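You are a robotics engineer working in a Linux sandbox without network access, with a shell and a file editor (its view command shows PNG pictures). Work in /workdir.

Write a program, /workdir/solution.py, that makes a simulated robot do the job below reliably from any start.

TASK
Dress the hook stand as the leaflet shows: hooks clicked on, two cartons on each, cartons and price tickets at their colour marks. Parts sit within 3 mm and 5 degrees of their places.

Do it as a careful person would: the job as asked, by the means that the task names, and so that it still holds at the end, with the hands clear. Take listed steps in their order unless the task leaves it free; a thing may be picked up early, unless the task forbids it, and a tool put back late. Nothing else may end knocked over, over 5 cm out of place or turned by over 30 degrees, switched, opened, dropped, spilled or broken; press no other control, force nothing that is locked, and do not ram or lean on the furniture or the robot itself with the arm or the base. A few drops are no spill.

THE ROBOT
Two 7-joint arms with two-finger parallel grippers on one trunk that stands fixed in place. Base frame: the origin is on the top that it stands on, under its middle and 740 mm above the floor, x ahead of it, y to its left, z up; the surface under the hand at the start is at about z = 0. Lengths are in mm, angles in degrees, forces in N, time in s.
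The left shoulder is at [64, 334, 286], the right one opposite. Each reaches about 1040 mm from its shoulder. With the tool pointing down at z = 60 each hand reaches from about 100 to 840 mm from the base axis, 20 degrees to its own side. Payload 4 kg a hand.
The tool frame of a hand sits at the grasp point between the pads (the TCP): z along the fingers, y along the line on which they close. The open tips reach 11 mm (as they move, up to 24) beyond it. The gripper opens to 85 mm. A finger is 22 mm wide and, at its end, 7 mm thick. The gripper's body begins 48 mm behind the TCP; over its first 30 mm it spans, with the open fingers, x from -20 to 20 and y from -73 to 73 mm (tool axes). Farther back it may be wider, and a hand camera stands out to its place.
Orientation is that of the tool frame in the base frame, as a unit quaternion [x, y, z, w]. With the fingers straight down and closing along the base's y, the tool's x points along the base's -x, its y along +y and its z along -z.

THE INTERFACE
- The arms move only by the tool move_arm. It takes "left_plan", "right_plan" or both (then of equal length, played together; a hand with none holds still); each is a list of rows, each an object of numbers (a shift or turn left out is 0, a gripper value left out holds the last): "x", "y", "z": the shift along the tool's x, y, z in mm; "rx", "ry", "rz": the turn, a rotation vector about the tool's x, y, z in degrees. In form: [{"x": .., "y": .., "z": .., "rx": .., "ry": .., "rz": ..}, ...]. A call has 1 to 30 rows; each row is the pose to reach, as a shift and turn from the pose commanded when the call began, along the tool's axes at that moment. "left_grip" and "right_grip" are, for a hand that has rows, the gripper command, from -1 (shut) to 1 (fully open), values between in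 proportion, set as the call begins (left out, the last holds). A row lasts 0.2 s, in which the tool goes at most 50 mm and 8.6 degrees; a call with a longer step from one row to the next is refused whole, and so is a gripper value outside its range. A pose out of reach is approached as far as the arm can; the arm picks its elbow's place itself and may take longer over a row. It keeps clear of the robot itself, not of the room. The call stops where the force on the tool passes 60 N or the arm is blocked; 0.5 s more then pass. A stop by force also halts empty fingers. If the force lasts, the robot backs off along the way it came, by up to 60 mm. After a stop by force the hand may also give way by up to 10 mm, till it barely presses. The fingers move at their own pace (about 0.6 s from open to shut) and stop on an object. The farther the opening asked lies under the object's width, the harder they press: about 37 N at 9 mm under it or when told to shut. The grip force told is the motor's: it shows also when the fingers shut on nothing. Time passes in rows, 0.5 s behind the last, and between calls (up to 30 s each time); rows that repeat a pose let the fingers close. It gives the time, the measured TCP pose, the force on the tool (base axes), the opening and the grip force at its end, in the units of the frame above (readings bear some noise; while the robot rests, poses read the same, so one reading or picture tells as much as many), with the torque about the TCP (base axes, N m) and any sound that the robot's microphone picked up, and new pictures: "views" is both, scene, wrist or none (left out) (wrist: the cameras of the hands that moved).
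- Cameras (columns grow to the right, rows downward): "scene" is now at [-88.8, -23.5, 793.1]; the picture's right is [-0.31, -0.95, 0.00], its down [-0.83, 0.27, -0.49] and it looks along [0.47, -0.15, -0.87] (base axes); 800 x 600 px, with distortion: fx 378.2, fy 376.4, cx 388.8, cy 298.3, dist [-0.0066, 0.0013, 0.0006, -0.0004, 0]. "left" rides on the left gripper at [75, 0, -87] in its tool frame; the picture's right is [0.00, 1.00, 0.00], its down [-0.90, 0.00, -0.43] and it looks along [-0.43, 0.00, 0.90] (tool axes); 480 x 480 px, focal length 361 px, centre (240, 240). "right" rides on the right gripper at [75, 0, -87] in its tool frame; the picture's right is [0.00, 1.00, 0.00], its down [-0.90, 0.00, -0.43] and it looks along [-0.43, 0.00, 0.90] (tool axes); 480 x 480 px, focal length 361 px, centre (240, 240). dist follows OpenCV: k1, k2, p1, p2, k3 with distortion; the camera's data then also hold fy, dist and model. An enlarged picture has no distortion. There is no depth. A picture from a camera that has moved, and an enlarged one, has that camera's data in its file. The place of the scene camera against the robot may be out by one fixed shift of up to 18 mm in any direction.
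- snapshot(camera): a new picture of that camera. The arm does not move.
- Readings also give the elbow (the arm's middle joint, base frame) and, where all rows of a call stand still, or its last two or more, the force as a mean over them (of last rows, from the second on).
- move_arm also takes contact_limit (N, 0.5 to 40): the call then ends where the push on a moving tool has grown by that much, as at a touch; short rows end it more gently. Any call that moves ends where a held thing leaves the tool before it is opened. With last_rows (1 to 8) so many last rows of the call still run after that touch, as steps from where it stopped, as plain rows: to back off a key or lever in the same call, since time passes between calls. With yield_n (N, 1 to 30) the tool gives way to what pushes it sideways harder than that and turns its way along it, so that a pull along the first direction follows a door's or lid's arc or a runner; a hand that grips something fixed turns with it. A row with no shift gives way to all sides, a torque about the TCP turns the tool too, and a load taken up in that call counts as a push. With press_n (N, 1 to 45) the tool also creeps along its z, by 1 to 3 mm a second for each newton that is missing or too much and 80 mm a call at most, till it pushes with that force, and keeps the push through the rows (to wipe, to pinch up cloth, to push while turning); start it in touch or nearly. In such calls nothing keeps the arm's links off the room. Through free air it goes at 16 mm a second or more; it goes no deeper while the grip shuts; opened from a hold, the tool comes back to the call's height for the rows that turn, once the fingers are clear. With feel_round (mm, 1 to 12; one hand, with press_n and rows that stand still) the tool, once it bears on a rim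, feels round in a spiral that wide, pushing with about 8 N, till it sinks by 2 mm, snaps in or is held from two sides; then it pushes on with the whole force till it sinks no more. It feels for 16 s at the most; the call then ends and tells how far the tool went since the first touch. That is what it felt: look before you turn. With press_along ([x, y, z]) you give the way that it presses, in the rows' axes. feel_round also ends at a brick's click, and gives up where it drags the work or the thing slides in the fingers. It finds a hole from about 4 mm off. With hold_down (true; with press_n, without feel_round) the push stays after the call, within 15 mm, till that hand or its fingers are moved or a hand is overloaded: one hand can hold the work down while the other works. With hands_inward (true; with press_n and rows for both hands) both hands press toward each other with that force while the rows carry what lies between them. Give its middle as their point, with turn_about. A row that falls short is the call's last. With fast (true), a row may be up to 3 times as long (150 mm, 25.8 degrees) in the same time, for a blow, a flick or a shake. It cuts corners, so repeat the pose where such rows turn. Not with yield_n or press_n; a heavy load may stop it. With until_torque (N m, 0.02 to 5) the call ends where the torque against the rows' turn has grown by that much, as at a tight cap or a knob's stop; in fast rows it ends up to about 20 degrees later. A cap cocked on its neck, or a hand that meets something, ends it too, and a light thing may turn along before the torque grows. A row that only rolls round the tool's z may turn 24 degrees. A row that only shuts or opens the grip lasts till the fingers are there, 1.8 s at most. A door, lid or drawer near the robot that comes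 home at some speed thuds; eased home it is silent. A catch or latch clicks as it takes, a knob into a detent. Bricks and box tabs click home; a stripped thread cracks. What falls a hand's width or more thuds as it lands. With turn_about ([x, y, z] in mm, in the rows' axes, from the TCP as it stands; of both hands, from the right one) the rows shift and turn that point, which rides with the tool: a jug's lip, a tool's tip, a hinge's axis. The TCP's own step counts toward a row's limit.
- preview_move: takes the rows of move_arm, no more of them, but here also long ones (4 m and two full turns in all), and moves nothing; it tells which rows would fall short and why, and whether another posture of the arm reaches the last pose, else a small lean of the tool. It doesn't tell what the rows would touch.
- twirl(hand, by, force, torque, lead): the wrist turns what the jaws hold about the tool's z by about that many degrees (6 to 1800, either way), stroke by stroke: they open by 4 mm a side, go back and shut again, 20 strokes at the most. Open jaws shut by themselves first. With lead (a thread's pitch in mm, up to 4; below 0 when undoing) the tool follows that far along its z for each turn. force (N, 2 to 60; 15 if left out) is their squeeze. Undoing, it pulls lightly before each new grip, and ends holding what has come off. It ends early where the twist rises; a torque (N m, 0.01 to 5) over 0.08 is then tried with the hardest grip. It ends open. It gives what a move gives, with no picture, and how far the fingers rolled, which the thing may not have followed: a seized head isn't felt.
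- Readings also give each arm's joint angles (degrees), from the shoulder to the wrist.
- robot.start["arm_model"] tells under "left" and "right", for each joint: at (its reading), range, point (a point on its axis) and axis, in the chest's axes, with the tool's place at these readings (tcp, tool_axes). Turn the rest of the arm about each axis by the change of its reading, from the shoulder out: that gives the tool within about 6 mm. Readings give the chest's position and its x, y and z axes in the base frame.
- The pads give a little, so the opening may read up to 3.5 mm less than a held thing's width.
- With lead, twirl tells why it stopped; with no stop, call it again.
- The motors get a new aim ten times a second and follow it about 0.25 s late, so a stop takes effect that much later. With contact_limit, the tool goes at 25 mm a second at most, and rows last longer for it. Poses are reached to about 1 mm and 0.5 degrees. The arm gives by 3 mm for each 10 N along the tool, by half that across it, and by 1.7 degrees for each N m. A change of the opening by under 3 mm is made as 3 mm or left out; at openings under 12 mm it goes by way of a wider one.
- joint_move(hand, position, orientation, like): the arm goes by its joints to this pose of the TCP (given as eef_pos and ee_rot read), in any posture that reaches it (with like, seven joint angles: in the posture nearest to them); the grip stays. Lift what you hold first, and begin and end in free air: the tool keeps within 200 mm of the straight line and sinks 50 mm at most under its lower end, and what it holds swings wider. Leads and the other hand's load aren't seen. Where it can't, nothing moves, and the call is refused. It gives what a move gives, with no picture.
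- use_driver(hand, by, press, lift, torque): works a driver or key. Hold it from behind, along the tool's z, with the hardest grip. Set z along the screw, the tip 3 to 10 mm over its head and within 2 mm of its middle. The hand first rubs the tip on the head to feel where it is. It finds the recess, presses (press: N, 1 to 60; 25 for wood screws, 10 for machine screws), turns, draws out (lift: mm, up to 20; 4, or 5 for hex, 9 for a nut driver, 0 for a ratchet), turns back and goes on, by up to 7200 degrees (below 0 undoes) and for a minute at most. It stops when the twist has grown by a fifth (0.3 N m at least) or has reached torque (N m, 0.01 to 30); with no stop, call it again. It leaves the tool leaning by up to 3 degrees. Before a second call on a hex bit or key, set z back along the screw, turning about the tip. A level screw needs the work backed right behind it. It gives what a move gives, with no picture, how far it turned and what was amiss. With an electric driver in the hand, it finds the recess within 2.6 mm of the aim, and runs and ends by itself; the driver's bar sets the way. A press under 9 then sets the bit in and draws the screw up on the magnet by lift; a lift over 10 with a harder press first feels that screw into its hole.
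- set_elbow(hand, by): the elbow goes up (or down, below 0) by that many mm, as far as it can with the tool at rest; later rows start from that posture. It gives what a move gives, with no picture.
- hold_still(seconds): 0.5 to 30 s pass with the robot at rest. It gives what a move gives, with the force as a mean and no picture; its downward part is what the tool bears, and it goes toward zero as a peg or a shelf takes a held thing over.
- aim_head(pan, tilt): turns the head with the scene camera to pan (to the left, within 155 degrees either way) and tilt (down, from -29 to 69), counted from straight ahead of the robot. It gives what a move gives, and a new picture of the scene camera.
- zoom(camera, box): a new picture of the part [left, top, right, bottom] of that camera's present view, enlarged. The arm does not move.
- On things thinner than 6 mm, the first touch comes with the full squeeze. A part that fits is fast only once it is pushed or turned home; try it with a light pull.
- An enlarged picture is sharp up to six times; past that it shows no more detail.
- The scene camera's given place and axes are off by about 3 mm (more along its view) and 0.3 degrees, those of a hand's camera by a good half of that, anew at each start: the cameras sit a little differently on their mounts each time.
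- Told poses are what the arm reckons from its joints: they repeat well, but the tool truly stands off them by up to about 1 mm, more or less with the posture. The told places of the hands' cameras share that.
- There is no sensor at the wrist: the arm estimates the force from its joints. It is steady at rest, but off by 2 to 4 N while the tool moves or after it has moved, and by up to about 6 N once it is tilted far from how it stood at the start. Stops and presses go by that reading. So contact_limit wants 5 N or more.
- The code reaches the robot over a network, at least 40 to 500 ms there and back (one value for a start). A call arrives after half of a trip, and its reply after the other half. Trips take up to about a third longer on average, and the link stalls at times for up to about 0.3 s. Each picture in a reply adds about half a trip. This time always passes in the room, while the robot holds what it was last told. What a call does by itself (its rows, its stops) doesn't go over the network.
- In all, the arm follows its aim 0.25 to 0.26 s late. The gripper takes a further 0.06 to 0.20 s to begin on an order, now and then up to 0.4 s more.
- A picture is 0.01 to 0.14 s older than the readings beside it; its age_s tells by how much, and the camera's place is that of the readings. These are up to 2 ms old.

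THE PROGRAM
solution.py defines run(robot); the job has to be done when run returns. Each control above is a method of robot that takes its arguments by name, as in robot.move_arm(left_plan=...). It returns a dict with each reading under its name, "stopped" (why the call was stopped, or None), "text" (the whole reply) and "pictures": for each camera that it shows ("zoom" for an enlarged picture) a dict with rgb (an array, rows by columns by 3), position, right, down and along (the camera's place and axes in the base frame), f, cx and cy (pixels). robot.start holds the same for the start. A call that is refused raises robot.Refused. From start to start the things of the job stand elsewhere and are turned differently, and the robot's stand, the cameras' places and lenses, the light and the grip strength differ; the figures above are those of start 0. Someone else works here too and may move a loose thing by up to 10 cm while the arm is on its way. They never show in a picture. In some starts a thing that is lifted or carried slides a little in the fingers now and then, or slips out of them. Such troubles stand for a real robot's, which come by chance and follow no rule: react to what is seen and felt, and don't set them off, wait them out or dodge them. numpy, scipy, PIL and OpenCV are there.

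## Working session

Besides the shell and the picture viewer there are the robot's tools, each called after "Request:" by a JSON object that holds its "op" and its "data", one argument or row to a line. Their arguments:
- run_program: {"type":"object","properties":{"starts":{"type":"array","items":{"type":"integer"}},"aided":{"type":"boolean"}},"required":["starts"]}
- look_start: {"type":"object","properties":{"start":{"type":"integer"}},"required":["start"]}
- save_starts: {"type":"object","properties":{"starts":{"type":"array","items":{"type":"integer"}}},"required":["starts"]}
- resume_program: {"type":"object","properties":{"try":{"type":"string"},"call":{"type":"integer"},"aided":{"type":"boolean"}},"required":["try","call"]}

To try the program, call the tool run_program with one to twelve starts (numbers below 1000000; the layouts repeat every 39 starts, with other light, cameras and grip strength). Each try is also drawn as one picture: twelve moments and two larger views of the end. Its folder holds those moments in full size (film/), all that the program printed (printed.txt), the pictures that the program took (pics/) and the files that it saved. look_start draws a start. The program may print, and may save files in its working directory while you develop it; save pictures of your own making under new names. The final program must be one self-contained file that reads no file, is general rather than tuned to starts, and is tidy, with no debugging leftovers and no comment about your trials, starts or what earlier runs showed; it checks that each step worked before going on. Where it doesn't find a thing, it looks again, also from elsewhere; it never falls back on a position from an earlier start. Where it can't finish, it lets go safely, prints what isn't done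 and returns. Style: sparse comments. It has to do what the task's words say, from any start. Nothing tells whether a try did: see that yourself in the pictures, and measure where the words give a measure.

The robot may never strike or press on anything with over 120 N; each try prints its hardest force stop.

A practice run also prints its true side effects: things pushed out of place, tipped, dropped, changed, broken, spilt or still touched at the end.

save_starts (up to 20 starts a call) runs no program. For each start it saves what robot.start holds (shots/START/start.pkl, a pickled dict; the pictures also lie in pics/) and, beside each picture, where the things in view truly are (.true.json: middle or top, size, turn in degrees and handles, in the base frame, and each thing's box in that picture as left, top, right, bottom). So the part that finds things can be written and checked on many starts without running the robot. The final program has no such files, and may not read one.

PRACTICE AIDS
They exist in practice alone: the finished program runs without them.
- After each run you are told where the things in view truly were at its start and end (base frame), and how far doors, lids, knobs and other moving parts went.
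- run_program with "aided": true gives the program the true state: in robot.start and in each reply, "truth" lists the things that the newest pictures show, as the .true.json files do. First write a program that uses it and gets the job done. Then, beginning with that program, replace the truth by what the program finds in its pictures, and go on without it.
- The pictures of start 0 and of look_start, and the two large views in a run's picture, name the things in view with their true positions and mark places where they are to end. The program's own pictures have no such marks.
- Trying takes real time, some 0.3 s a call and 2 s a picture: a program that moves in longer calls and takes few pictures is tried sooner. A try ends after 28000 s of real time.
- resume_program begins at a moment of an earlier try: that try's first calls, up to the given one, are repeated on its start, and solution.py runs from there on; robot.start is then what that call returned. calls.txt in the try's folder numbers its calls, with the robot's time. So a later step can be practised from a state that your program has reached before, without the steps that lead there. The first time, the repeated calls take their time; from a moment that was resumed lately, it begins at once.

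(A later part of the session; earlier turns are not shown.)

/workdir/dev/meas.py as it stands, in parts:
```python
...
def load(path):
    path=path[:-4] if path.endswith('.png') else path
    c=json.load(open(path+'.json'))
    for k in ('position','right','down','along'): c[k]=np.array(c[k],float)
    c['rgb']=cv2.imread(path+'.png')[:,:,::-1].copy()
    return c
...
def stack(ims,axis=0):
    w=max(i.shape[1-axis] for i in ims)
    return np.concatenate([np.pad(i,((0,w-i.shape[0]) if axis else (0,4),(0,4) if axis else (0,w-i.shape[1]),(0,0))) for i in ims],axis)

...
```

View /tmp/m.png

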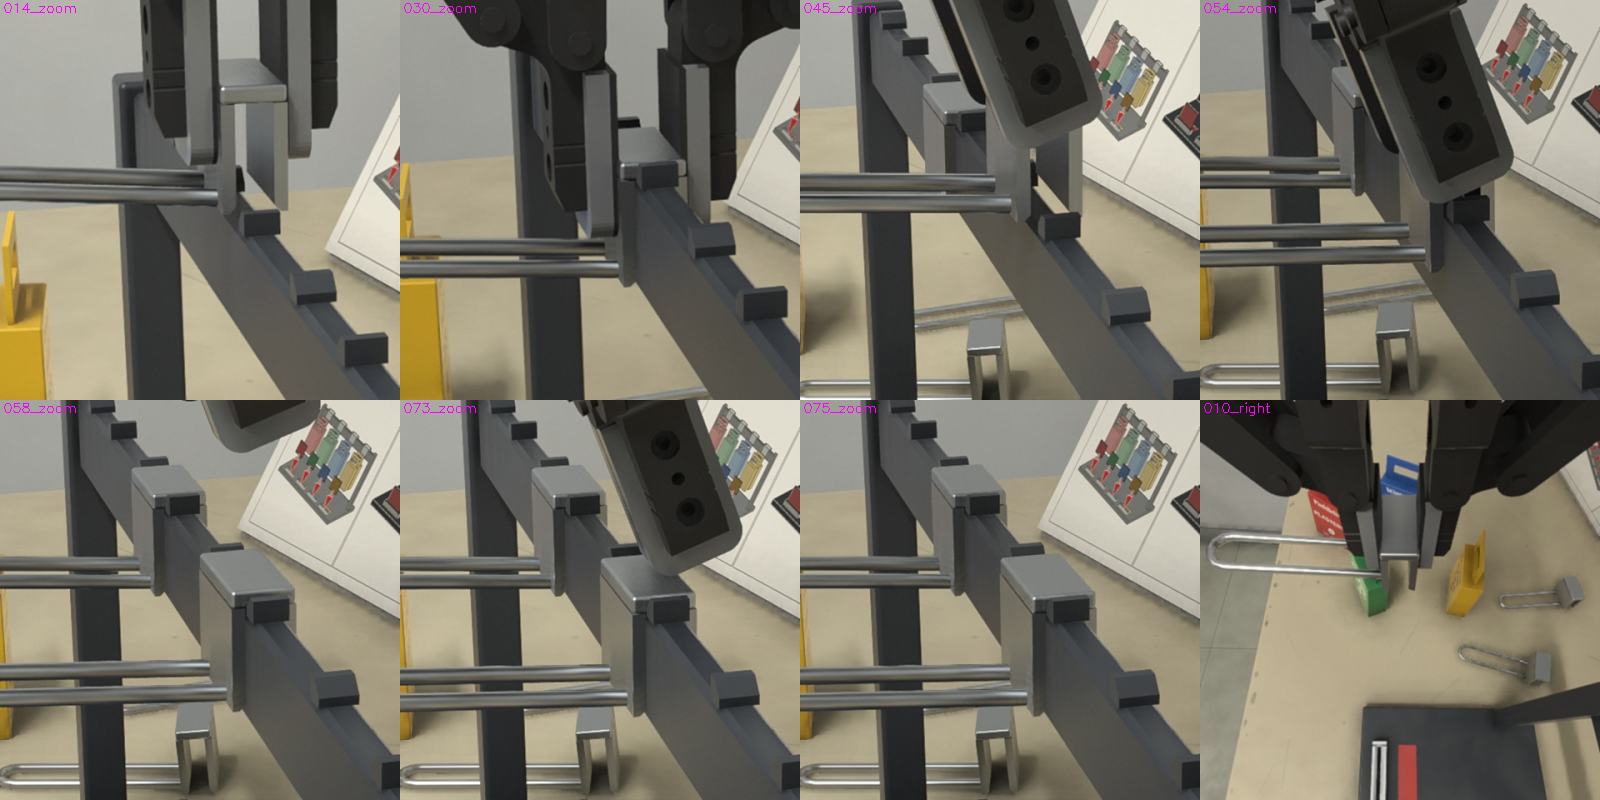

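```bash
mkdir -p /workdir/src; cd /workdir; cat > src/a_geom.py <<'E'
"""Dress the hook stand in the leaflet's order: hooks, back cartons, front cartons, tickets.

Lengths are in mm and angles in degrees; poses are 4 x 4 matrices in the base frame.
"""
import itertools
import math
from collections import namedtuple

import cv2
import numpy as np
from scipy.spatial.transform import Rotation


class Trouble(Exception):
    """A step did not work out; the caller looks again and plans anew."""


# ---------------------------------------------------------------- geometry

def pose(x=0.0, y=0.0, z=0.0, yaw=0.0, pitch=0.0, roll=0.0):
    a, b, c = math.radians(yaw), math.radians(pitch), math.radians(roll)
    ca, sa, cb, sb, cc, sc = math.cos(a), math.sin(a), math.cos(b), math.sin(b), math.cos(c), math.sin(c)
    return np.array([[ca * cb, ca * sb * sc - sa * cc, ca * sb * cc + sa * sc, x],
                     [sa * cb, sa * sb * sc + ca * cc, sa * sb * cc - ca * sc, y],
                     [-sb, cb * sc, cb * cc, z],
                     [0.0, 0.0, 0.0, 1.0]])


def frame(position, axes=np.eye(3)):
    M = np.eye(4)
    M[:3, :3], M[:3, 3] = axes, position
    return M


inv = np.linalg.inv


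def carry(M, points):
    """Points taken through one pose or through a stack of poses."""
    points = np.asarray(points, float)
    shift = M[..., :3, 3] if points.ndim == 1 else M[..., None, :3, 3]
    return points @ np.swapaxes(M[..., :3, :3], -1, -2) + shift


def unit(v):
    return v / (np.linalg.norm(v, axis=-1, keepdims=True) + 1e-9)


def moved(M, shift):
    return frame(M[:3, 3] + shift, M[:3, :3])


def raised(M, dz):
    return moved(M, (0.0, 0.0, dz))


def heading(M):
    return math.degrees(math.atan2(M[1, 0], M[0, 0]))


def apart(A, B, at=(0.0, 0.0, 0.0)):
    """Distance (of the point `at`) and angle between two poses."""
    cosine = (np.trace(A[:3, :3].T @ B[:3, :3]) - 1) / 2
    return np.linalg.norm(carry(A, at) - carry(B, at)), math.degrees(math.acos(np.clip(cosine, -1, 1)))


def between(A, B, s):
    turn = Rotation.from_matrix(A[:3, :3].T @ B[:3, :3]).as_rotvec()
    return frame(A[:3, 3] + s * (B[:3, 3] - A[:3, 3]), A[:3, :3] @ Rotation.from_rotvec(s * turn).as_matrix())


def line(A, B, step, turn=8.0):
    """Poses from A (left out) to B."""
    distance, angle = apart(A, B)
    n = max(1, math.ceil(distance / step), math.ceil(angle / turn))
    return [between(A, B, i / n) for i in range(1, n + 1)]


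def box(xs, ys, zs, place=np.eye(4)):
    span = np.array([xs, ys, zs], float)
    return place @ frame(span.mean(1)), np.abs(span[:, 1] - span[:, 0]) / 2


class Boxes:
    def __init__(self, boxes):
        boxes = list(boxes)
        self.frames = np.array([b[0] for b in boxes]).reshape(-1, 4, 4)
        self.halves = np.array([b[1] for b in boxes]).reshape(-1, 3)

    def __iter__(self):
        return zip(self.frames, self.halves)

    def at(self, X):
        return list(zip(X @ self.frames, self.halves))

    def local(self, points, pick=slice(None)):
        F = self.frames[pick]
        return (points[None] - F[:, None, :3, 3]) @ F[:, :3, :3]

    def clearance(self, centres, radii):
        """Smallest gap between any of these balls and any box."""
        radii = np.broadcast_to(radii, centres.shape[:-1]).ravel()
        centres = centres.reshape(-1, 3)
        extent = (np.abs(self.frames[:, :3, :3]) @ self.halves[..., None])[..., 0]
        middle, gap = self.frames[:, :3, 3], 60.0
        low, high = (centres - radii[:, None]).min(0) - gap, (centres + radii[:, None]).max(0) + gap
        near = np.all((middle + extent > low) & (middle - extent < high), axis=1)
        if not near.any():
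            return gap
        out = np.abs(self.local(centres, near)) - self.halves[near, None]
        distance = np.linalg.norm(np.maximum(out, 0), axis=2) + np.minimum(out.max(2), 0)
        return min(gap, float((distance - radii).min()))

    def crossed(self, eye, points, until=1.0, grow=0.0):
        """Which sight lines from the eye to the points (times `until`) run through a box."""
        if not len(self.frames) or not len(points):
            return np.zeros(len(points), bool)
        start = self.local(eye[None])
        way = self.local(points) - start
        way[np.abs(way) < 1e-9] = 1e-9
        half = self.halves[:, None] + grow
        a, b = (-half - start) / way, (half - start) / way
        enter, leave = np.minimum(a, b).max(2), np.maximum(a, b).min(2)
        return ((enter < leave) & (enter < until) & (leave > 0)).any(0)


# ---------------------------------------------------------------- the things

class Shape:
    """Boxes that bound a thing, and points along the edges by which a camera knows it."""

    def __init__(self, solid, drawn=None, wire=None, step=3.0, middle=(0.0, 0.0, 0.0), rests=()):
        self.solid = Boxes(solid)
        self.drawn = Boxes(solid if drawn is None else drawn)
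        self.middle = np.array(middle, float)
        rows = []
        for F, half in self.drawn:
            for a in range(3):
                b, c = (a + 1) % 3, (a + 2) % 3
                if half[a] < 2.4:
                    continue
                n = max(1, round(2 * (half[a] - 1) / step))
                for sb, sc in itertools.product((-1, 1), repeat=2):
                    for t in (np.arange(n) + 0.5) / n * 2 - 1:
                        p = np.zeros(3)
                        p[[a, b, c]] = t * (half[a] - 1), sb * half[b], sc * half[c]
                        rows.append([*carry(F, p), *F[:3, a], *(sb * F[:3, b]), *(sc * F[:3, c]), 0.0])
        if wire is not None:
            for p, q in zip(wire, wire[1:]):
                for side in (-WIRE, WIRE):
                    rows.append([*((p + q) / 2), *unit(q - p), *np.zeros(6), side])
        rows = np.array(rows)
        self.points, self.along, self.face_a, self.face_b = np.split(rows[:, :12], 4, axis=1)
        self.radius = rows[:, 12]
        self.hull = self.points[::max(1, len(rows) // 70)]
        self.rests = [self.laid(turn) for turn in rests]

    def laid(self, turn):
        """The thing so turned and lying on z = 0, its middle over the origin."""
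        lowest = (carry(turn, self.points)[:, 2] - np.abs(self.radius)).min()
        x, y, _ = carry(turn, self.middle)
        return moved(turn, (-x, -y, -lowest))


# Stand: origin on the table under the middle of the rail, x to its front.
STATIONS = (-129.0, -43.0, 43.0, 129.0)
PLATE, RAIL_TOP, HOOK_SEAT = 12.0, 175.0, 151.0
MARK_X, SLOT_X = 92.0, 118.0
CARTON_X = (27.3, 55.3)
# Hook: origin under the middle of the clip, x along the loop.
WIRE, WIRE_SLOPE, HOOK_TIP = 2.0, 5.0, 85.0
LOOP = pose(7.15, 0, 2.0, pitch=-WIRE_SLOPE)
# Carton and ticket: origin under their middle, x through their faces.
EYE_LOW, EYE_TOP = 78.0, 89.0
COLOURS = ("red", "green", "blue", "yellow")


def make_stand():
    frame_boxes = [box((-35, 135), (-190, 190), (0, PLATE)), box((-4, 4), (-172, 172), (HOOK_SEAT, RAIL_TOP - 1.5))]
    frame_boxes += [box((-8, 8), (172 * s, 188 * s), (PLATE, 180)) for s in (-1, 1)]
    holders = [box((SLOT_X - 6, SLOT_X + 6), (y - 30, y + 30), (PLATE, PLATE + 10)) for y in STATIONS]
    ribs = [box((-4, 4), (y + 15.8 * s, y + 21.8 * s), (RAIL_TOP - 2, RAIL_TOP + 5)) for y in STATIONS for s in (-1, 1)]
    crest = [box((-2.5, 2.5), (-172, 172), (RAIL_TOP - 3, RAIL_TOP))]
    marks = [box((MARK_X - 8, MARK_X + 8), (y - 27, y + 27), (PLATE - 1, PLATE + 0.05)) for y in STATIONS]
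    return Shape(frame_boxes + holders + crest + ribs, frame_boxes + holders + crest + marks, step=5.0,
                 middle=(60, 0, 60))


def make_hook():
    clip = [box((4.15 * s, 7.15 * s), (-15, 15), (0, 24)) for s in (-1, 1)] + [box((-7.15, 7.15), (-15, 15), (24, 28))]
    side = np.linspace(1, 68, 23)
    bend = np.radians(np.linspace(-90, 90, 9)[1:-1])
    wire = [(s, -8, 0) for s in side] + [(68 + 8 * math.cos(a), 8 * math.sin(a), 0) for a in bend]
    wire += [(s, 8, 0) for s in side[::-1]]
    loop = [box((0, 74), (6 * s, 10 * s), (-2, 2), LOOP) for s in (-1, 1)] + [box((73, 78), (-8, 8), (-2, 2), LOOP)]
    rests = [pose(pitch=WIRE_SLOPE), pose(pitch=-90), pose(pitch=4, roll=90), pose(pitch=4, roll=-90),
             pose(pitch=13, roll=180)]
    return Shape(clip + loop, clip, carry(LOOP, wire), middle=(30, 0, 10), rests=rests)


def make_carton():
    body, tab = box((-11, 11), (-27, 27), (0, 68)), (-1.2, 1.2)
    rim = [box(tab, (-23, 23), (68, EYE_LOW)), box(tab, (-23, 23), (EYE_TOP, 97))]
    rim += [box(tab, (14 * s, 23 * s), (EYE_LOW - 1, EYE_TOP + 1)) for s in (-1, 1)]
    return Shape([body, box(tab, (-23, 23), (68, 97))], [body] + rim, middle=(0, 0, 45),
                 rests=[pose(), pose(pitch=-90), pose(roll=90)])


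STAND, HOOK, CARTON = make_stand(), make_hook(), make_carton()
TICKET = Shape([box((-1.5, 1.5), (-25, 25), (0, 38))], step=2.0, middle=(0, 0, 19), rests=[pose(), pose(pitch=-90)])
RACK_FLOOR, RACK_PITCH = 8.0, 36.0


# ---------------------------------------------------------------- the hand

FULL_GAP = 85.0
CAMERA = frame((75, 0, -87), np.array([[0, 1, 0], [-0.9023, 0, -0.4311], [-0.4311, 0, 0.9023]]).T)
CAMERA_SQUINT = 25.54


def tip_reach(gap):
    """How far the finger tips stand beyond the TCP at this opening."""
    return math.sqrt(57.5 ** 2 - (gap / 2 - 5.7) ** 2) - 33.0


def hand_balls(gap):
    """Balls (x, y, z, radius in the tool frame) that fill the gripper, its camera and the wrist."""
    g, t = gap / 2, tip_reach(gap)
    knuckle = np.array([np.interp(gap, (0, 34, 58, 85), (56, 61, 62.5, 62)),
                        np.interp(gap, (0, 34, 58, 85), (-61, -70, -77, -87))])
    heel, outer, root = np.array([g + 7.5, t - 43]), np.array([g + 25.5, t - 50]), np.array([13.0, -78.0])
    finger = [(x, g + 3.6, t - 3.5 - z, 3.6) for x in (-7.5, -2.5, 2.5, 7.5) for z in range(0, 31, 6)]
    finger += [(x, g + 8, t - z, 5.5) for x in (-3, 3) for z in (10, 18, 26, 34)]
    for a, b, n, xs in ((heel, outer, 2, (-7, 7)), (outer, knuckle, 6, (-7, 7)), (heel, root, 5, (-13, 0, 13))):
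        finger += [(x, *(a + (b - a) * s), 7.0) for x in xs for s in np.linspace(0, 1, n + 1)[:n + (b is knuckle)]]
    finger += [(0, 10, -63, 15), (0, 23, -80, 20), (0, 48, -80, 9), (56, 11, -149, 17), (56, 33, -149, 17)]
    body = [(0, 0, -z, 40) for z in (120, 150, 185, 220)] + [(0, 0, -z, 48) for z in (265, 309)]
    body += [(-42, 0, -92, 19), (-42, 0, -112, 19), (81, 0, -100, 21), (48, 0, -118, 9), (62, 0, -112, 9)]
    finger = np.array(finger)
    return np.vstack([finger, finger * (1, -1, 1, 1), body])


def pinch(tip, lean, width, turn=0.0):
    """Tool pose that puts the finger tips at `tip`, closing along y, wrist and camera leaning toward +x."""
    return pose(yaw=turn) @ pose(*tip, pitch=lean, roll=180) @ pose(z=-tip_reach(width))


def looking(target, distance, side, slant):
    """Tool pose whose camera sees the target from the heading `side`, `slant` away from straight above."""
    R = pose(yaw=side, pitch=slant - CAMERA_SQUINT, roll=180)
    return moved(R, np.array(target, float) - carry(R @ CAMERA, (0, 0, distance)))


class Reach:
    """The arm with its elbow up: joint angles, room to the joint limits and where the links lie."""

    def __init__(self, model, chest):
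        points = np.array(model["point"]) + chest
        self.shoulder = np.array([points[0, 0], points[0, 1], points[1, 2]])
        self.upper = np.linalg.norm(points[3] - points[1])
        self.fore = np.linalg.norm(points[5] - points[3])
        self.hand = np.linalg.norm(np.array(model["tcp"]) + chest - points[5])
        self.sense = np.sign(model["axis"][0][2])

    def wrist(self, tools):
        return tools[..., :3, 3] - self.hand * tools[..., :3, 2]

    def solve(self, tools):
        tools = np.reshape(tools, (-1, 4, 4))
        w = self.wrist(tools) - self.shoulder
        out, d = np.hypot(w[:, 0], w[:, 1]), np.linalg.norm(w, axis=1)
        swing = np.arctan2(w[:, 1], w[:, 0])
        bend = np.arccos(np.clip((d ** 2 - self.upper ** 2 - self.fore ** 2) / (2 * self.upper * self.fore), -1, 1))
        lift = np.arctan2(out, w[:, 2]) - np.arctan2(self.fore * np.sin(bend), self.upper + self.fore * np.cos(bend))
        forearm = Rotation.from_euler("ZY", np.stack([swing, lift + bend], 1)).as_matrix()
        Q = np.swapaxes(forearm, 1, 2) @ tools[:, :3, :3]
        twist, nod = np.arctan2(Q[:, 1, 2], Q[:, 0, 2]), np.arccos(np.clip(Q[:, 2, 2], -1, 1))
        spin = np.arctan2(-Q[:, 2, 1], Q[:, 2, 0])
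        s = self.sense
        q = np.degrees(np.stack([s * swing, lift, 0 * lift, bend, -s * twist, nod, -s * spin], 1))
        room = np.min([150 - np.abs(q[:, 0]), q[:, 1] + 30, (q[:, 3] - 18) / 2, (141.5 - q[:, 3]) * 2,
                       110 - np.abs(q[:, 4]), q[:, 5] - 14, (112 - q[:, 5]) * 1.5, (160 - np.abs(q[:, 6])) / 2,
                       (out - 120) / 4], axis=0)
        elbow = self.shoulder + self.upper * np.stack(
            [np.sin(lift) * np.cos(swing), np.sin(lift) * np.sin(swing), np.cos(lift)], 1)
        return q, room, elbow

    def room(self, tools):
        return float(self.solve(tools)[1].min())

    def links(self, tools):
        elbow = self.solve(tools)[2][:, None]
        wrist = self.wrist(np.reshape(tools, (-1, 4, 4)))[:, None]
        s = np.linspace(0, 1, 5)[None, :, None]
        return np.concatenate([wrist + (elbow - wrist) * s, elbow + (self.shoulder - elbow) * s[:, 1:3]], axis=1)

    def split(self, tool):
        """The tool's turn as tilt and spin against the direction in which the arm points."""
        w = self.wrist(tool) - self.shoulder
        R = (pose(yaw=math.degrees(math.atan2(w[1], w[0])), roll=180)[:3, :3]).T @ tool[:3, :3]
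        axis = np.cross((0, 0, 1), R[:, 2])
        tilt = unit(axis) * math.atan2(np.linalg.norm(axis), R[2, 2])
        rest = Rotation.from_rotvec(tilt).as_matrix().T @ R
        return np.append(tilt, math.atan2(rest[1, 0], rest[0, 0]))

    def arc(self, A, B, height, slope, bulge):
        """Poses from A to B: up to `height` at `slope`, the wrist bulging aside, the spin never wrapping."""
        a, b = self.wrist(A)[:2], self.wrist(B)[:2]
        from_turn, to_turn = self.split(A), self.split(B)
        length = np.linalg.norm(b - a)
        run = max(length, np.linalg.norm((B - A)[:2, 3]), 30.0)
        n = math.ceil(max(run / 25, np.degrees(np.linalg.norm(to_turn - from_turn)) / 8, 3))
        s = np.linspace(0, 1, n + 1)
        aside = unit(np.array([a[1] - b[1], b[0] - a[0]]))
        xy = a + np.outer(s, b - a) + np.outer(bulge * np.sin(np.pi * s), aside)
        turn = from_turn + np.outer(s, to_turn - from_turn)
        out = xy - self.shoulder[:2]
        R = (Rotation.from_euler("ZX", np.stack([np.arctan2(out[:, 1], out[:, 0]), 0 * s + np.pi], 1))
             * Rotation.from_rotvec(turn[:, :3]) * Rotation.from_rotvec(np.outer(turn[:, 3], (0, 0, 1)))).as_matrix()
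        z = np.minimum(height, np.minimum(A[2, 3] + slope * (run * s + 5), B[2, 3] + slope * (run * (1 - s) + 5)))
        z = np.maximum(z, A[2, 3] + s * (B[2, 3] - A[2, 3]))
        way = [frame((*(p + self.hand * r[:2, 2]), h), r) for p, r, h in zip(xy, R, z)]
        return np.array([M for P, Q in zip([A] + way, way + [B]) for M in line(P, Q, 30, 12)])
E
cat > /tmp/a.py <<'E'
exec(open('/workdir/src/a_geom.py').read())
import pickle,time
np.set_printoptions(precision=1,suppress=True,linewidth=150)
for s in (0,19):
  d=pickle.load(open(f'/workdir/shots/{s}/start.pkl','rb'))
  for h in ('left','right'):
    K=Reach(d['arm_model'][h],np.array(d['chest position']))
    M=frame(d[h+'_eef_pos'],Rotation.from_quat(d[h+'_ee_rot']).as_matrix())
    print(h,K.solve(M),d[h+'_joint angles'],K.upper,K.fore,K.hand)
print(K.solve(pose(255+129*0,-171,150)@pinch((0,0,19.5),20,30)))
t=time.time();p=K.arc(M,pose(255,-171,190)@pinch((0,0,19.5),20,30),300,20,0);print(time.time()-t,len(p))
for r in HOOK.rests: print(r[:3,3], carry(r,[(83,0,8.6),(0,0,0),(0,0,28)]).ravel())
print(len(HOOK.points),len(CARTON.points),len(STAND.points),len(hand_balls(30)),tip_reach(0),tip_reach(54),tip_reach(85))
import glob,json
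for s in range(8):
  d=pickle.load(open(f'/workdir/shots/{s}/start.pkl','rb'))
  o=[]
  for h in ('left','right'):
    M=frame(d[h+'_eef_pos'],Rotation.from_quat(d[h+'_ee_rot']).as_matrix());c=d['pictures'][h]
    o.append(carry(inv(M),c['position']))
  print(o)
E
python3 /tmp/a.py
```

```text
left (array([[ 43.3,  33.9,   0. ,  48.2,   0. ,  97.9, 136.7]]), array([11.6]), array([[230.8, 169.3, 635.2]])) [46.0, 33.8, 6.7, 48.3, -3.8, 98.1, 139.1] 420.75339570822246 314.4647198017609 309.50003231017615
right (array([[ -71.6,   24.6,    0. ,   82.7,   -0. ,   72.7, -108.4]]), array([25.8]), array([[ 115.5, -496.5,  668.3]])) [-58.4, 25.1, 20.4, 83.2, -8.9, 73.3, -100.4] 420.7865135671532 314.4045324100783 309.5000161550884
left (array([[-89.6,   4.9,   0. ,  93.3,  -0. ,  82. , -90.2]]), array([34.9]), array([[ 60.4, 366. , 705.1]])) [-82.7, 4.7, 7.8, 93.5, -0.6, 82.0, -89.3] 420.7812376995914 314.39702606735966 309.50042003202515
right (array([[ 47. ,  38. ,   0. ,  51.6,  -0. ,  90.4, 133.1]]), array([13.5]), array([[ 236.6, -140.4,  617.6]])) [47.0, 38.0, 0.4, 51.6, -0.2, 90.4, 133.3] 420.81752577572144 314.44449430702394 309.5000807754337
(array([[ 27.2,  15.4,   0. , 116.2,  -9.8,  66.6, -21.9]]), array([45.4]), array([[ 159.9, -278.5,  691.4]]))
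0.002126932144165039 25
[-30.8   0.    0.6] [ 52.7   0.    2.  -30.8   0.    0.6 -28.3   0.   28.5]
[10.   0.   7.2] [  1.4   0.   90.2  10.    0.    7.2 -18.    0.    7.2]
[-29.9  10.   15.5] [ 52.9   1.4   9.7 -29.9  10.   15.5 -29.9 -18.   15.5]
[-29.9 -10.   15.5] [ 52.9  -1.4   9.7 -29.9 -10.   15.5 -29.9  18.   15.5]
[-27.    0.   28.9] [ 52.    0.    1.9 -27.    0.   28.9 -33.3  -0.    1.7]
284 372 1792 151 24.216780755299403 20.409362475131644 11.181557238286658
[array([ 75.2,   0.9, -87. ]), array([ 75.4,  -1.3, -86.5])]
[array([ 74.3,   0.3, -87.2]), array([ 76.4,  -0.2, -86.8])]
[array([ 75.2,   0.6, -86.8]), array([ 75.5,  -0.9, -87. ])]
[array([ 74.5,  -0.7, -87.1]), array([ 75.8,   1. , -86.6])]
[array([ 74.7,   0.6, -87.2]), array([ 76.3,  -0.1, -86.8])]
[array([ 75.5,   1.4, -87.3]), array([ 75. ,  -1.3, -86.7])]
[array([ 75.7,  -0.1, -86.9]), array([ 74.5,  -1. , -86.9])]
[array([ 75.3,   0.8, -87.1]), array([ 75. ,  -1.5, -86.7])]
```

```bash
cd /workdir && ls && ls src dev runs shots | head -120 && cat src/a_geom.py
```

```text
dev
pics
runs
shots
solution.py
src
start0
dev:
base.py
kin.py
meas.py
mont.py

runs:
002_start1
003_start0
005_start0
006_start0
007_start0
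008_start0
009_start0
010_start0

shots:
0
1
10
11
12
13
14
15
16
17
18
19
2
20
21
22
23
24
25
3
4
5
6
7
8
9

src:
a_geom.py
"""Dress the hook stand in the leaflet's order: hooks, back cartons, front cartons, tickets.

Lengths are in mm and angles in degrees; poses are 4 x 4 matrices in the base frame.
"""
import itertools
import math
from collections import namedtuple

import cv2
import numpy as np
from scipy.spatial.transform import Rotation


class Trouble(Exception):
    """A step did not work out; the caller looks again and plans anew."""


# ---------------------------------------------------------------- geometry

def pose(x=0.0, y=0.0, z=0.0, yaw=0.0, pitch=0.0, roll=0.0):
    a, b, c = math.radians(yaw), math.radians(pitch), math.radians(roll)
    ca, sa, cb, sb, cc, sc = math.cos(a), math.sin(a), math.cos(b), math.sin(b), math.cos(c), math.sin(c)
    return np.array([[ca * cb, ca * sb * sc - sa * cc, ca * sb * cc + sa * sc, x],
                     [sa * cb, sa * sb * sc + ca * cc, sa * sb * cc - ca * sc, y],
                     [-sb, cb * sc, cb * cc, z],
                     [0.0, 0.0, 0.0, 1.0]])


def frame(position, axes=np.eye(3)):
    M = np.eye(4)
    M[:3, :3], M[:3, 3] = axes, position
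    return M


inv = np.linalg.inv


def carry(M, points):
    """Points taken through one pose or through a stack of poses."""
    points = np.asarray(points, float)
    shift = M[..., :3, 3] if points.ndim == 1 else M[..., None, :3, 3]
    return points @ np.swapaxes(M[..., :3, :3], -1, -2) + shift


def unit(v):
    return v / (np.linalg.norm(v, axis=-1, keepdims=True) + 1e-9)


def moved(M, shift):
    return frame(M[:3, 3] + shift, M[:3, :3])


def raised(M, dz):
    return moved(M, (0.0, 0.0, dz))


def heading(M):
    return math.degrees(math.atan2(M[1, 0], M[0, 0]))


def apart(A, B, at=(0.0, 0.0, 0.0)):
    """Distance (of the point `at`) and angle between two poses."""
    cosine = (np.trace(A[:3, :3].T @ B[:3, :3]) - 1) / 2
    return np.linalg.norm(carry(A, at) - carry(B, at)), math.degrees(math.acos(np.clip(cosine, -1, 1)))


def between(A, B, s):
    turn = Rotation.from_matrix(A[:3, :3].T @ B[:3, :3]).as_rotvec()
    return frame(A[:3, 3] + s * (B[:3, 3] - A[:3, 3]), A[:3, :3] @ Rotation.from_rotvec(s * turn).as_matrix())


def line(A, B, step, turn=8.0):
    """Poses from A (left out) to B."""
    distance, angle = apart(A, B)
    n = max(1, math.ceil(distance / step), math.ceil(angle / turn))
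    return [between(A, B, i / n) for i in range(1, n + 1)]


def box(xs, ys, zs, place=np.eye(4)):
    span = np.array([xs, ys, zs], float)
    return place @ frame(span.mean(1)), np.abs(span[:, 1] - span[:, 0]) / 2


class Boxes:
    def __init__(self, boxes):
        boxes = list(boxes)
        self.frames = np.array([b[0] for b in boxes]).reshape(-1, 4, 4)
        self.halves = np.array([b[1] for b in boxes]).reshape(-1, 3)

    def __iter__(self):
        return zip(self.frames, self.halves)

    def at(self, X):
        return list(zip(X @ self.frames, self.halves))

    def local(self, points, pick=slice(None)):
        F = self.frames[pick]
        return (points[None] - F[:, None, :3, 3]) @ F[:, :3, :3]

    def clearance(self, centres, radii):
        """Smallest gap between any of these balls and any box."""
        radii = np.broadcast_to(radii, centres.shape[:-1]).ravel()
        centres = centres.reshape(-1, 3)
        extent = (np.abs(self.frames[:, :3, :3]) @ self.halves[..., None])[..., 0]
        middle, gap = self.frames[:, :3, 3], 60.0
        low, high = (centres - radii[:, None]).min(0) - gap, (centres + radii[:, None]).max(0) + gap
        near = np.all((middle + extent > low) & (middle - extent < high), axis=1)
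        if not near.any():
            return gap
        out = np.abs(self.local(centres, near)) - self.halves[near, None]
        distance = np.linalg.norm(np.maximum(out, 0), axis=2) + np.minimum(out.max(2), 0)
        return min(gap, float((distance - radii).min()))

    def crossed(self, eye, points, until=1.0, grow=0.0):
        """Which sight lines from the eye to the points (times `until`) run through a box."""
        if not len(self.frames) or not len(points):
            return np.zeros(len(points), bool)
        start = self.local(eye[None])
        way = self.local(points) - start
        way[np.abs(way) < 1e-9] = 1e-9
        half = self.halves[:, None] + grow
        a, b = (-half - start) / way, (half - start) / way
        enter, leave = np.minimum(a, b).max(2), np.maximum(a, b).min(2)
        return ((enter < leave) & (enter < until) & (leave > 0)).any(0)


# ---------------------------------------------------------------- the things

class Shape:
    """Boxes that bound a thing, and points along the edges by which a camera knows it."""

    def __init__(self, solid, drawn=None, wire=None, step=3.0, middle=(0.0, 0.0, 0.0), rests=()):
        self.solid = Boxes(solid)
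        self.drawn = Boxes(solid if drawn is None else drawn)
        self.middle = np.array(middle, float)
        rows = []
        for F, half in self.drawn:
            for a in range(3):
                b, c = (a + 1) % 3, (a + 2) % 3
                if half[a] < 2.4:
                    continue
                n = max(1, round(2 * (half[a] - 1) / step))
                for sb, sc in itertools.product((-1, 1), repeat=2):
                    for t in (np.arange(n) + 0.5) / n * 2 - 1:
                        p = np.zeros(3)
                        p[[a, b, c]] = t * (half[a] - 1), sb * half[b], sc * half[c]
                        rows.append([*carry(F, p), *F[:3, a], *(sb * F[:3, b]), *(sc * F[:3, c]), 0.0])
        if wire is not None:
            for p, q in zip(wire, wire[1:]):
                for side in (-WIRE, WIRE):
                    rows.append([*((p + q) / 2), *unit(q - p), *np.zeros(6), side])
        rows = np.array(rows)
        self.points, self.along, self.face_a, self.face_b = np.split(rows[:, :12], 4, axis=1)
        self.radius = rows[:, 12]
        self.hull = self.points[::max(1, len(rows) // 70)]
        self.rests = [self.laid(turn) for turn in rests]

    def laid(self, turn):
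        """The thing so turned and lying on z = 0, its middle over the origin."""
        lowest = (carry(turn, self.points)[:, 2] - np.abs(self.radius)).min()
        x, y, _ = carry(turn, self.middle)
        return moved(turn, (-x, -y, -lowest))


# Stand: origin on the table under the middle of the rail, x to its front.
STATIONS = (-129.0, -43.0, 43.0, 129.0)
PLATE, RAIL_TOP, HOOK_SEAT = 12.0, 175.0, 151.0
MARK_X, SLOT_X = 92.0, 118.0
CARTON_X = (27.3, 55.3)
# Hook: origin under the middle of the clip, x along the loop.
WIRE, WIRE_SLOPE, HOOK_TIP = 2.0, 5.0, 85.0
LOOP = pose(7.15, 0, 2.0, pitch=-WIRE_SLOPE)
# Carton and ticket: origin under their middle, x through their faces.
EYE_LOW, EYE_TOP = 78.0, 89.0
COLOURS = ("red", "green", "blue", "yellow")


def make_stand():
    frame_boxes = [box((-35, 135), (-190, 190), (0, PLATE)), box((-4, 4), (-172, 172), (HOOK_SEAT, RAIL_TOP - 1.5))]
    frame_boxes += [box((-8, 8), (172 * s, 188 * s), (PLATE, 180)) for s in (-1, 1)]
    holders = [box((SLOT_X - 6, SLOT_X + 6), (y - 30, y + 30), (PLATE, PLATE + 10)) for y in STATIONS]
    ribs = [box((-4, 4), (y + 15.8 * s, y + 21.8 * s), (RAIL_TOP - 2, RAIL_TOP + 5)) for y in STATIONS for s in (-1, 1)]
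    crest = [box((-2.5, 2.5), (-172, 172), (RAIL_TOP - 3, RAIL_TOP))]
    marks = [box((MARK_X - 8, MARK_X + 8), (y - 27, y + 27), (PLATE - 1, PLATE + 0.05)) for y in STATIONS]
    return Shape(frame_boxes + holders + crest + ribs, frame_boxes + holders + crest + marks, step=5.0,
                 middle=(60, 0, 60))


def make_hook():
    clip = [box((4.15 * s, 7.15 * s), (-15, 15), (0, 24)) for s in (-1, 1)] + [box((-7.15, 7.15), (-15, 15), (24, 28))]
    side = np.linspace(1, 68, 23)
    bend = np.radians(np.linspace(-90, 90, 9)[1:-1])
    wire = [(s, -8, 0) for s in side] + [(68 + 8 * math.cos(a), 8 * math.sin(a), 0) for a in bend]
    wire += [(s, 8, 0) for s in side[::-1]]
    loop = [box((0, 74), (6 * s, 10 * s), (-2, 2), LOOP) for s in (-1, 1)] + [box((73, 78), (-8, 8), (-2, 2), LOOP)]
    rests = [pose(pitch=WIRE_SLOPE), pose(pitch=-90), pose(pitch=4, roll=90), pose(pitch=4, roll=-90),
             pose(pitch=13, roll=180)]
    return Shape(clip + loop, clip, carry(LOOP, wire), middle=(30, 0, 10), rests=rests)


def make_carton():
    body, tab = box((-11, 11), (-27, 27), (0, 68)), (-1.2, 1.2)
    rim = [box(tab, (-23, 23), (68, EYE_LOW)), box(tab, (-23, 23), (EYE_TOP, 97))]
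    rim += [box(tab, (14 * s, 23 * s), (EYE_LOW - 1, EYE_TOP + 1)) for s in (-1, 1)]
    return Shape([body, box(tab, (-23, 23), (68, 97))], [body] + rim, middle=(0, 0, 45),
                 rests=[pose(), pose(pitch=-90), pose(roll=90)])


STAND, HOOK, CARTON = make_stand(), make_hook(), make_carton()
TICKET = Shape([box((-1.5, 1.5), (-25, 25), (0, 38))], step=2.0, middle=(0, 0, 19), rests=[pose(), pose(pitch=-90)])
RACK_FLOOR, RACK_PITCH = 8.0, 36.0


# ---------------------------------------------------------------- the hand

FULL_GAP = 85.0
CAMERA = frame((75, 0, -87), np.array([[0, 1, 0], [-0.9023, 0, -0.4311], [-0.4311, 0, 0.9023]]).T)
CAMERA_SQUINT = 25.54


def tip_reach(gap):
    """How far the finger tips stand beyond the TCP at this opening."""
    return math.sqrt(57.5 ** 2 - (gap / 2 - 5.7) ** 2) - 33.0


def hand_balls(gap):
    """Balls (x, y, z, radius in the tool frame) that fill the gripper, its camera and the wrist."""
    g, t = gap / 2, tip_reach(gap)
    knuckle = np.array([np.interp(gap, (0, 34, 58, 85), (56, 61, 62.5, 62)),
                        np.interp(gap, (0, 34, 58, 85), (-61, -70, -77, -87))])
    heel, outer, root = np.array([g + 7.5, t - 43]), np.array([g + 25.5, t - 50]), np.array([13.0, -78.0])
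    finger = [(x, g + 3.6, t - 3.5 - z, 3.6) for x in (-7.5, -2.5, 2.5, 7.5) for z in range(0, 31, 6)]
    finger += [(x, g + 8, t - z, 5.5) for x in (-3, 3) for z in (10, 18, 26, 34)]
    for a, b, n, xs in ((heel, outer, 2, (-7, 7)), (outer, knuckle, 6, (-7, 7)), (heel, root, 5, (-13, 0, 13))):
        finger += [(x, *(a + (b - a) * s), 7.0) for x in xs for s in np.linspace(0, 1, n + 1)[:n + (b is knuckle)]]
    finger += [(0, 10, -63, 15), (0, 23, -80, 20), (0, 48, -80, 9), (56, 11, -149, 17), (56, 33, -149, 17)]
    body = [(0, 0, -z, 40) for z in (120, 150, 185, 220)] + [(0, 0, -z, 48) for z in (265, 309)]
    body += [(-42, 0, -92, 19), (-42, 0, -112, 19), (81, 0, -100, 21), (48, 0, -118, 9), (62, 0, -112, 9)]
    finger = np.array(finger)
    return np.vstack([finger, finger * (1, -1, 1, 1), body])


def pinch(tip, lean, width, turn=0.0):
    """Tool pose that puts the finger tips at `tip`, closing along y, wrist and camera leaning toward +x."""
    return pose(yaw=turn) @ pose(*tip, pitch=lean, roll=180) @ pose(z=-tip_reach(width))


def looking(target, distance, side, slant):
    """Tool pose whose camera sees the target from the heading `side`, `slant` away from straight above."""
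    R = pose(yaw=side, pitch=slant - CAMERA_SQUINT, roll=180)
    return moved(R, np.array(target, float) - carry(R @ CAMERA, (0, 0, distance)))


class Reach:
    """The arm with its elbow up: joint angles, room to the joint limits and where the links lie."""

    def __init__(self, model, chest):
        points = np.array(model["point"]) + chest
        self.shoulder = np.array([points[0, 0], points[0, 1], points[1, 2]])
        self.upper = np.linalg.norm(points[3] - points[1])
        self.fore = np.linalg.norm(points[5] - points[3])
        self.hand = np.linalg.norm(np.array(model["tcp"]) + chest - points[5])
        self.sense = np.sign(model["axis"][0][2])

    def wrist(self, tools):
        return tools[..., :3, 3] - self.hand * tools[..., :3, 2]

    def solve(self, tools):
        tools = np.reshape(tools, (-1, 4, 4))
        w = self.wrist(tools) - self.shoulder
        out, d = np.hypot(w[:, 0], w[:, 1]), np.linalg.norm(w, axis=1)
        swing = np.arctan2(w[:, 1], w[:, 0])
        bend = np.arccos(np.clip((d ** 2 - self.upper ** 2 - self.fore ** 2) / (2 * self.upper * self.fore), -1, 1))
        lift = np.arctan2(out, w[:, 2]) - np.arctan2(self.fore * np.sin(bend), self.upper + self.fore * np.cos(bend))
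        forearm = Rotation.from_euler("ZY", np.stack([swing, lift + bend], 1)).as_matrix()
        Q = np.swapaxes(forearm, 1, 2) @ tools[:, :3, :3]
        twist, nod = np.arctan2(Q[:, 1, 2], Q[:, 0, 2]), np.arccos(np.clip(Q[:, 2, 2], -1, 1))
        spin = np.arctan2(-Q[:, 2, 1], Q[:, 2, 0])
        s = self.sense
        q = np.degrees(np.stack([s * swing, lift, 0 * lift, bend, -s * twist, nod, -s * spin], 1))
        room = np.min([150 - np.abs(q[:, 0]), q[:, 1] + 30, (q[:, 3] - 18) / 2, (141.5 - q[:, 3]) * 2,
                       110 - np.abs(q[:, 4]), q[:, 5] - 14, (112 - q[:, 5]) * 1.5, (160 - np.abs(q[:, 6])) / 2,
                       (out - 120) / 4], axis=0)
        elbow = self.shoulder + self.upper * np.stack(
            [np.sin(lift) * np.cos(swing), np.sin(lift) * np.sin(swing), np.cos(lift)], 1)
        return q, room, elbow

    def room(self, tools):
        return float(self.solve(tools)[1].min())

    def links(self, tools):
        elbow = self.solve(tools)[2][:, None]
        wrist = self.wrist(np.reshape(tools, (-1, 4, 4)))[:, None]
        s = np.linspace(0, 1, 5)[None, :, None]
        return np.concatenate([wrist + (elbow - wrist) * s, elbow + (self.shoulder - elbow) * s[:, 1:3]], axis=1)

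    def split(self, tool):
        """The tool's turn as tilt and spin against the direction in which the arm points."""
        w = self.wrist(tool) - self.shoulder
        R = (pose(yaw=math.degrees(math.atan2(w[1], w[0])), roll=180)[:3, :3]).T @ tool[:3, :3]
        axis = np.cross((0, 0, 1), R[:, 2])
        tilt = unit(axis) * math.atan2(np.linalg.norm(axis), R[2, 2])
        rest = Rotation.from_rotvec(tilt).as_matrix().T @ R
        return np.append(tilt, math.atan2(rest[1, 0], rest[0, 0]))

    def arc(self, A, B, height, slope, bulge):
        """Poses from A to B: up to `height` at `slope`, the wrist bulging aside, the spin never wrapping."""
        a, b = self.wrist(A)[:2], self.wrist(B)[:2]
        from_turn, to_turn = self.split(A), self.split(B)
        length = np.linalg.norm(b - a)
        run = max(length, np.linalg.norm((B - A)[:2, 3]), 30.0)
        n = math.ceil(max(run / 25, np.degrees(np.linalg.norm(to_turn - from_turn)) / 8, 3))
        s = np.linspace(0, 1, n + 1)
        aside = unit(np.array([a[1] - b[1], b[0] - a[0]]))
        xy = a + np.outer(s, b - a) + np.outer(bulge * np.sin(np.pi * s), aside)
        turn = from_turn + np.outer(s, to_turn - from_turn)
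        out = xy - self.shoulder[:2]
        R = (Rotation.from_euler("ZX", np.stack([np.arctan2(out[:, 1], out[:, 0]), 0 * s + np.pi], 1))
             * Rotation.from_rotvec(turn[:, :3]) * Rotation.from_rotvec(np.outer(turn[:, 3], (0, 0, 1)))).as_matrix()
        z = np.minimum(height, np.minimum(A[2, 3] + slope * (run * s + 5), B[2, 3] + slope * (run * (1 - s) + 5)))
        z = np.maximum(z, A[2, 3] + s * (B[2, 3] - A[2, 3]))
        way = [frame((*(p + self.hand * r[:2, 2]), h), r) for p, r, h in zip(xy, R, z)]
        return np.array([M for P, Q in zip([A] + way, way + [B]) for M in line(P, Q, 30, 12)])
```

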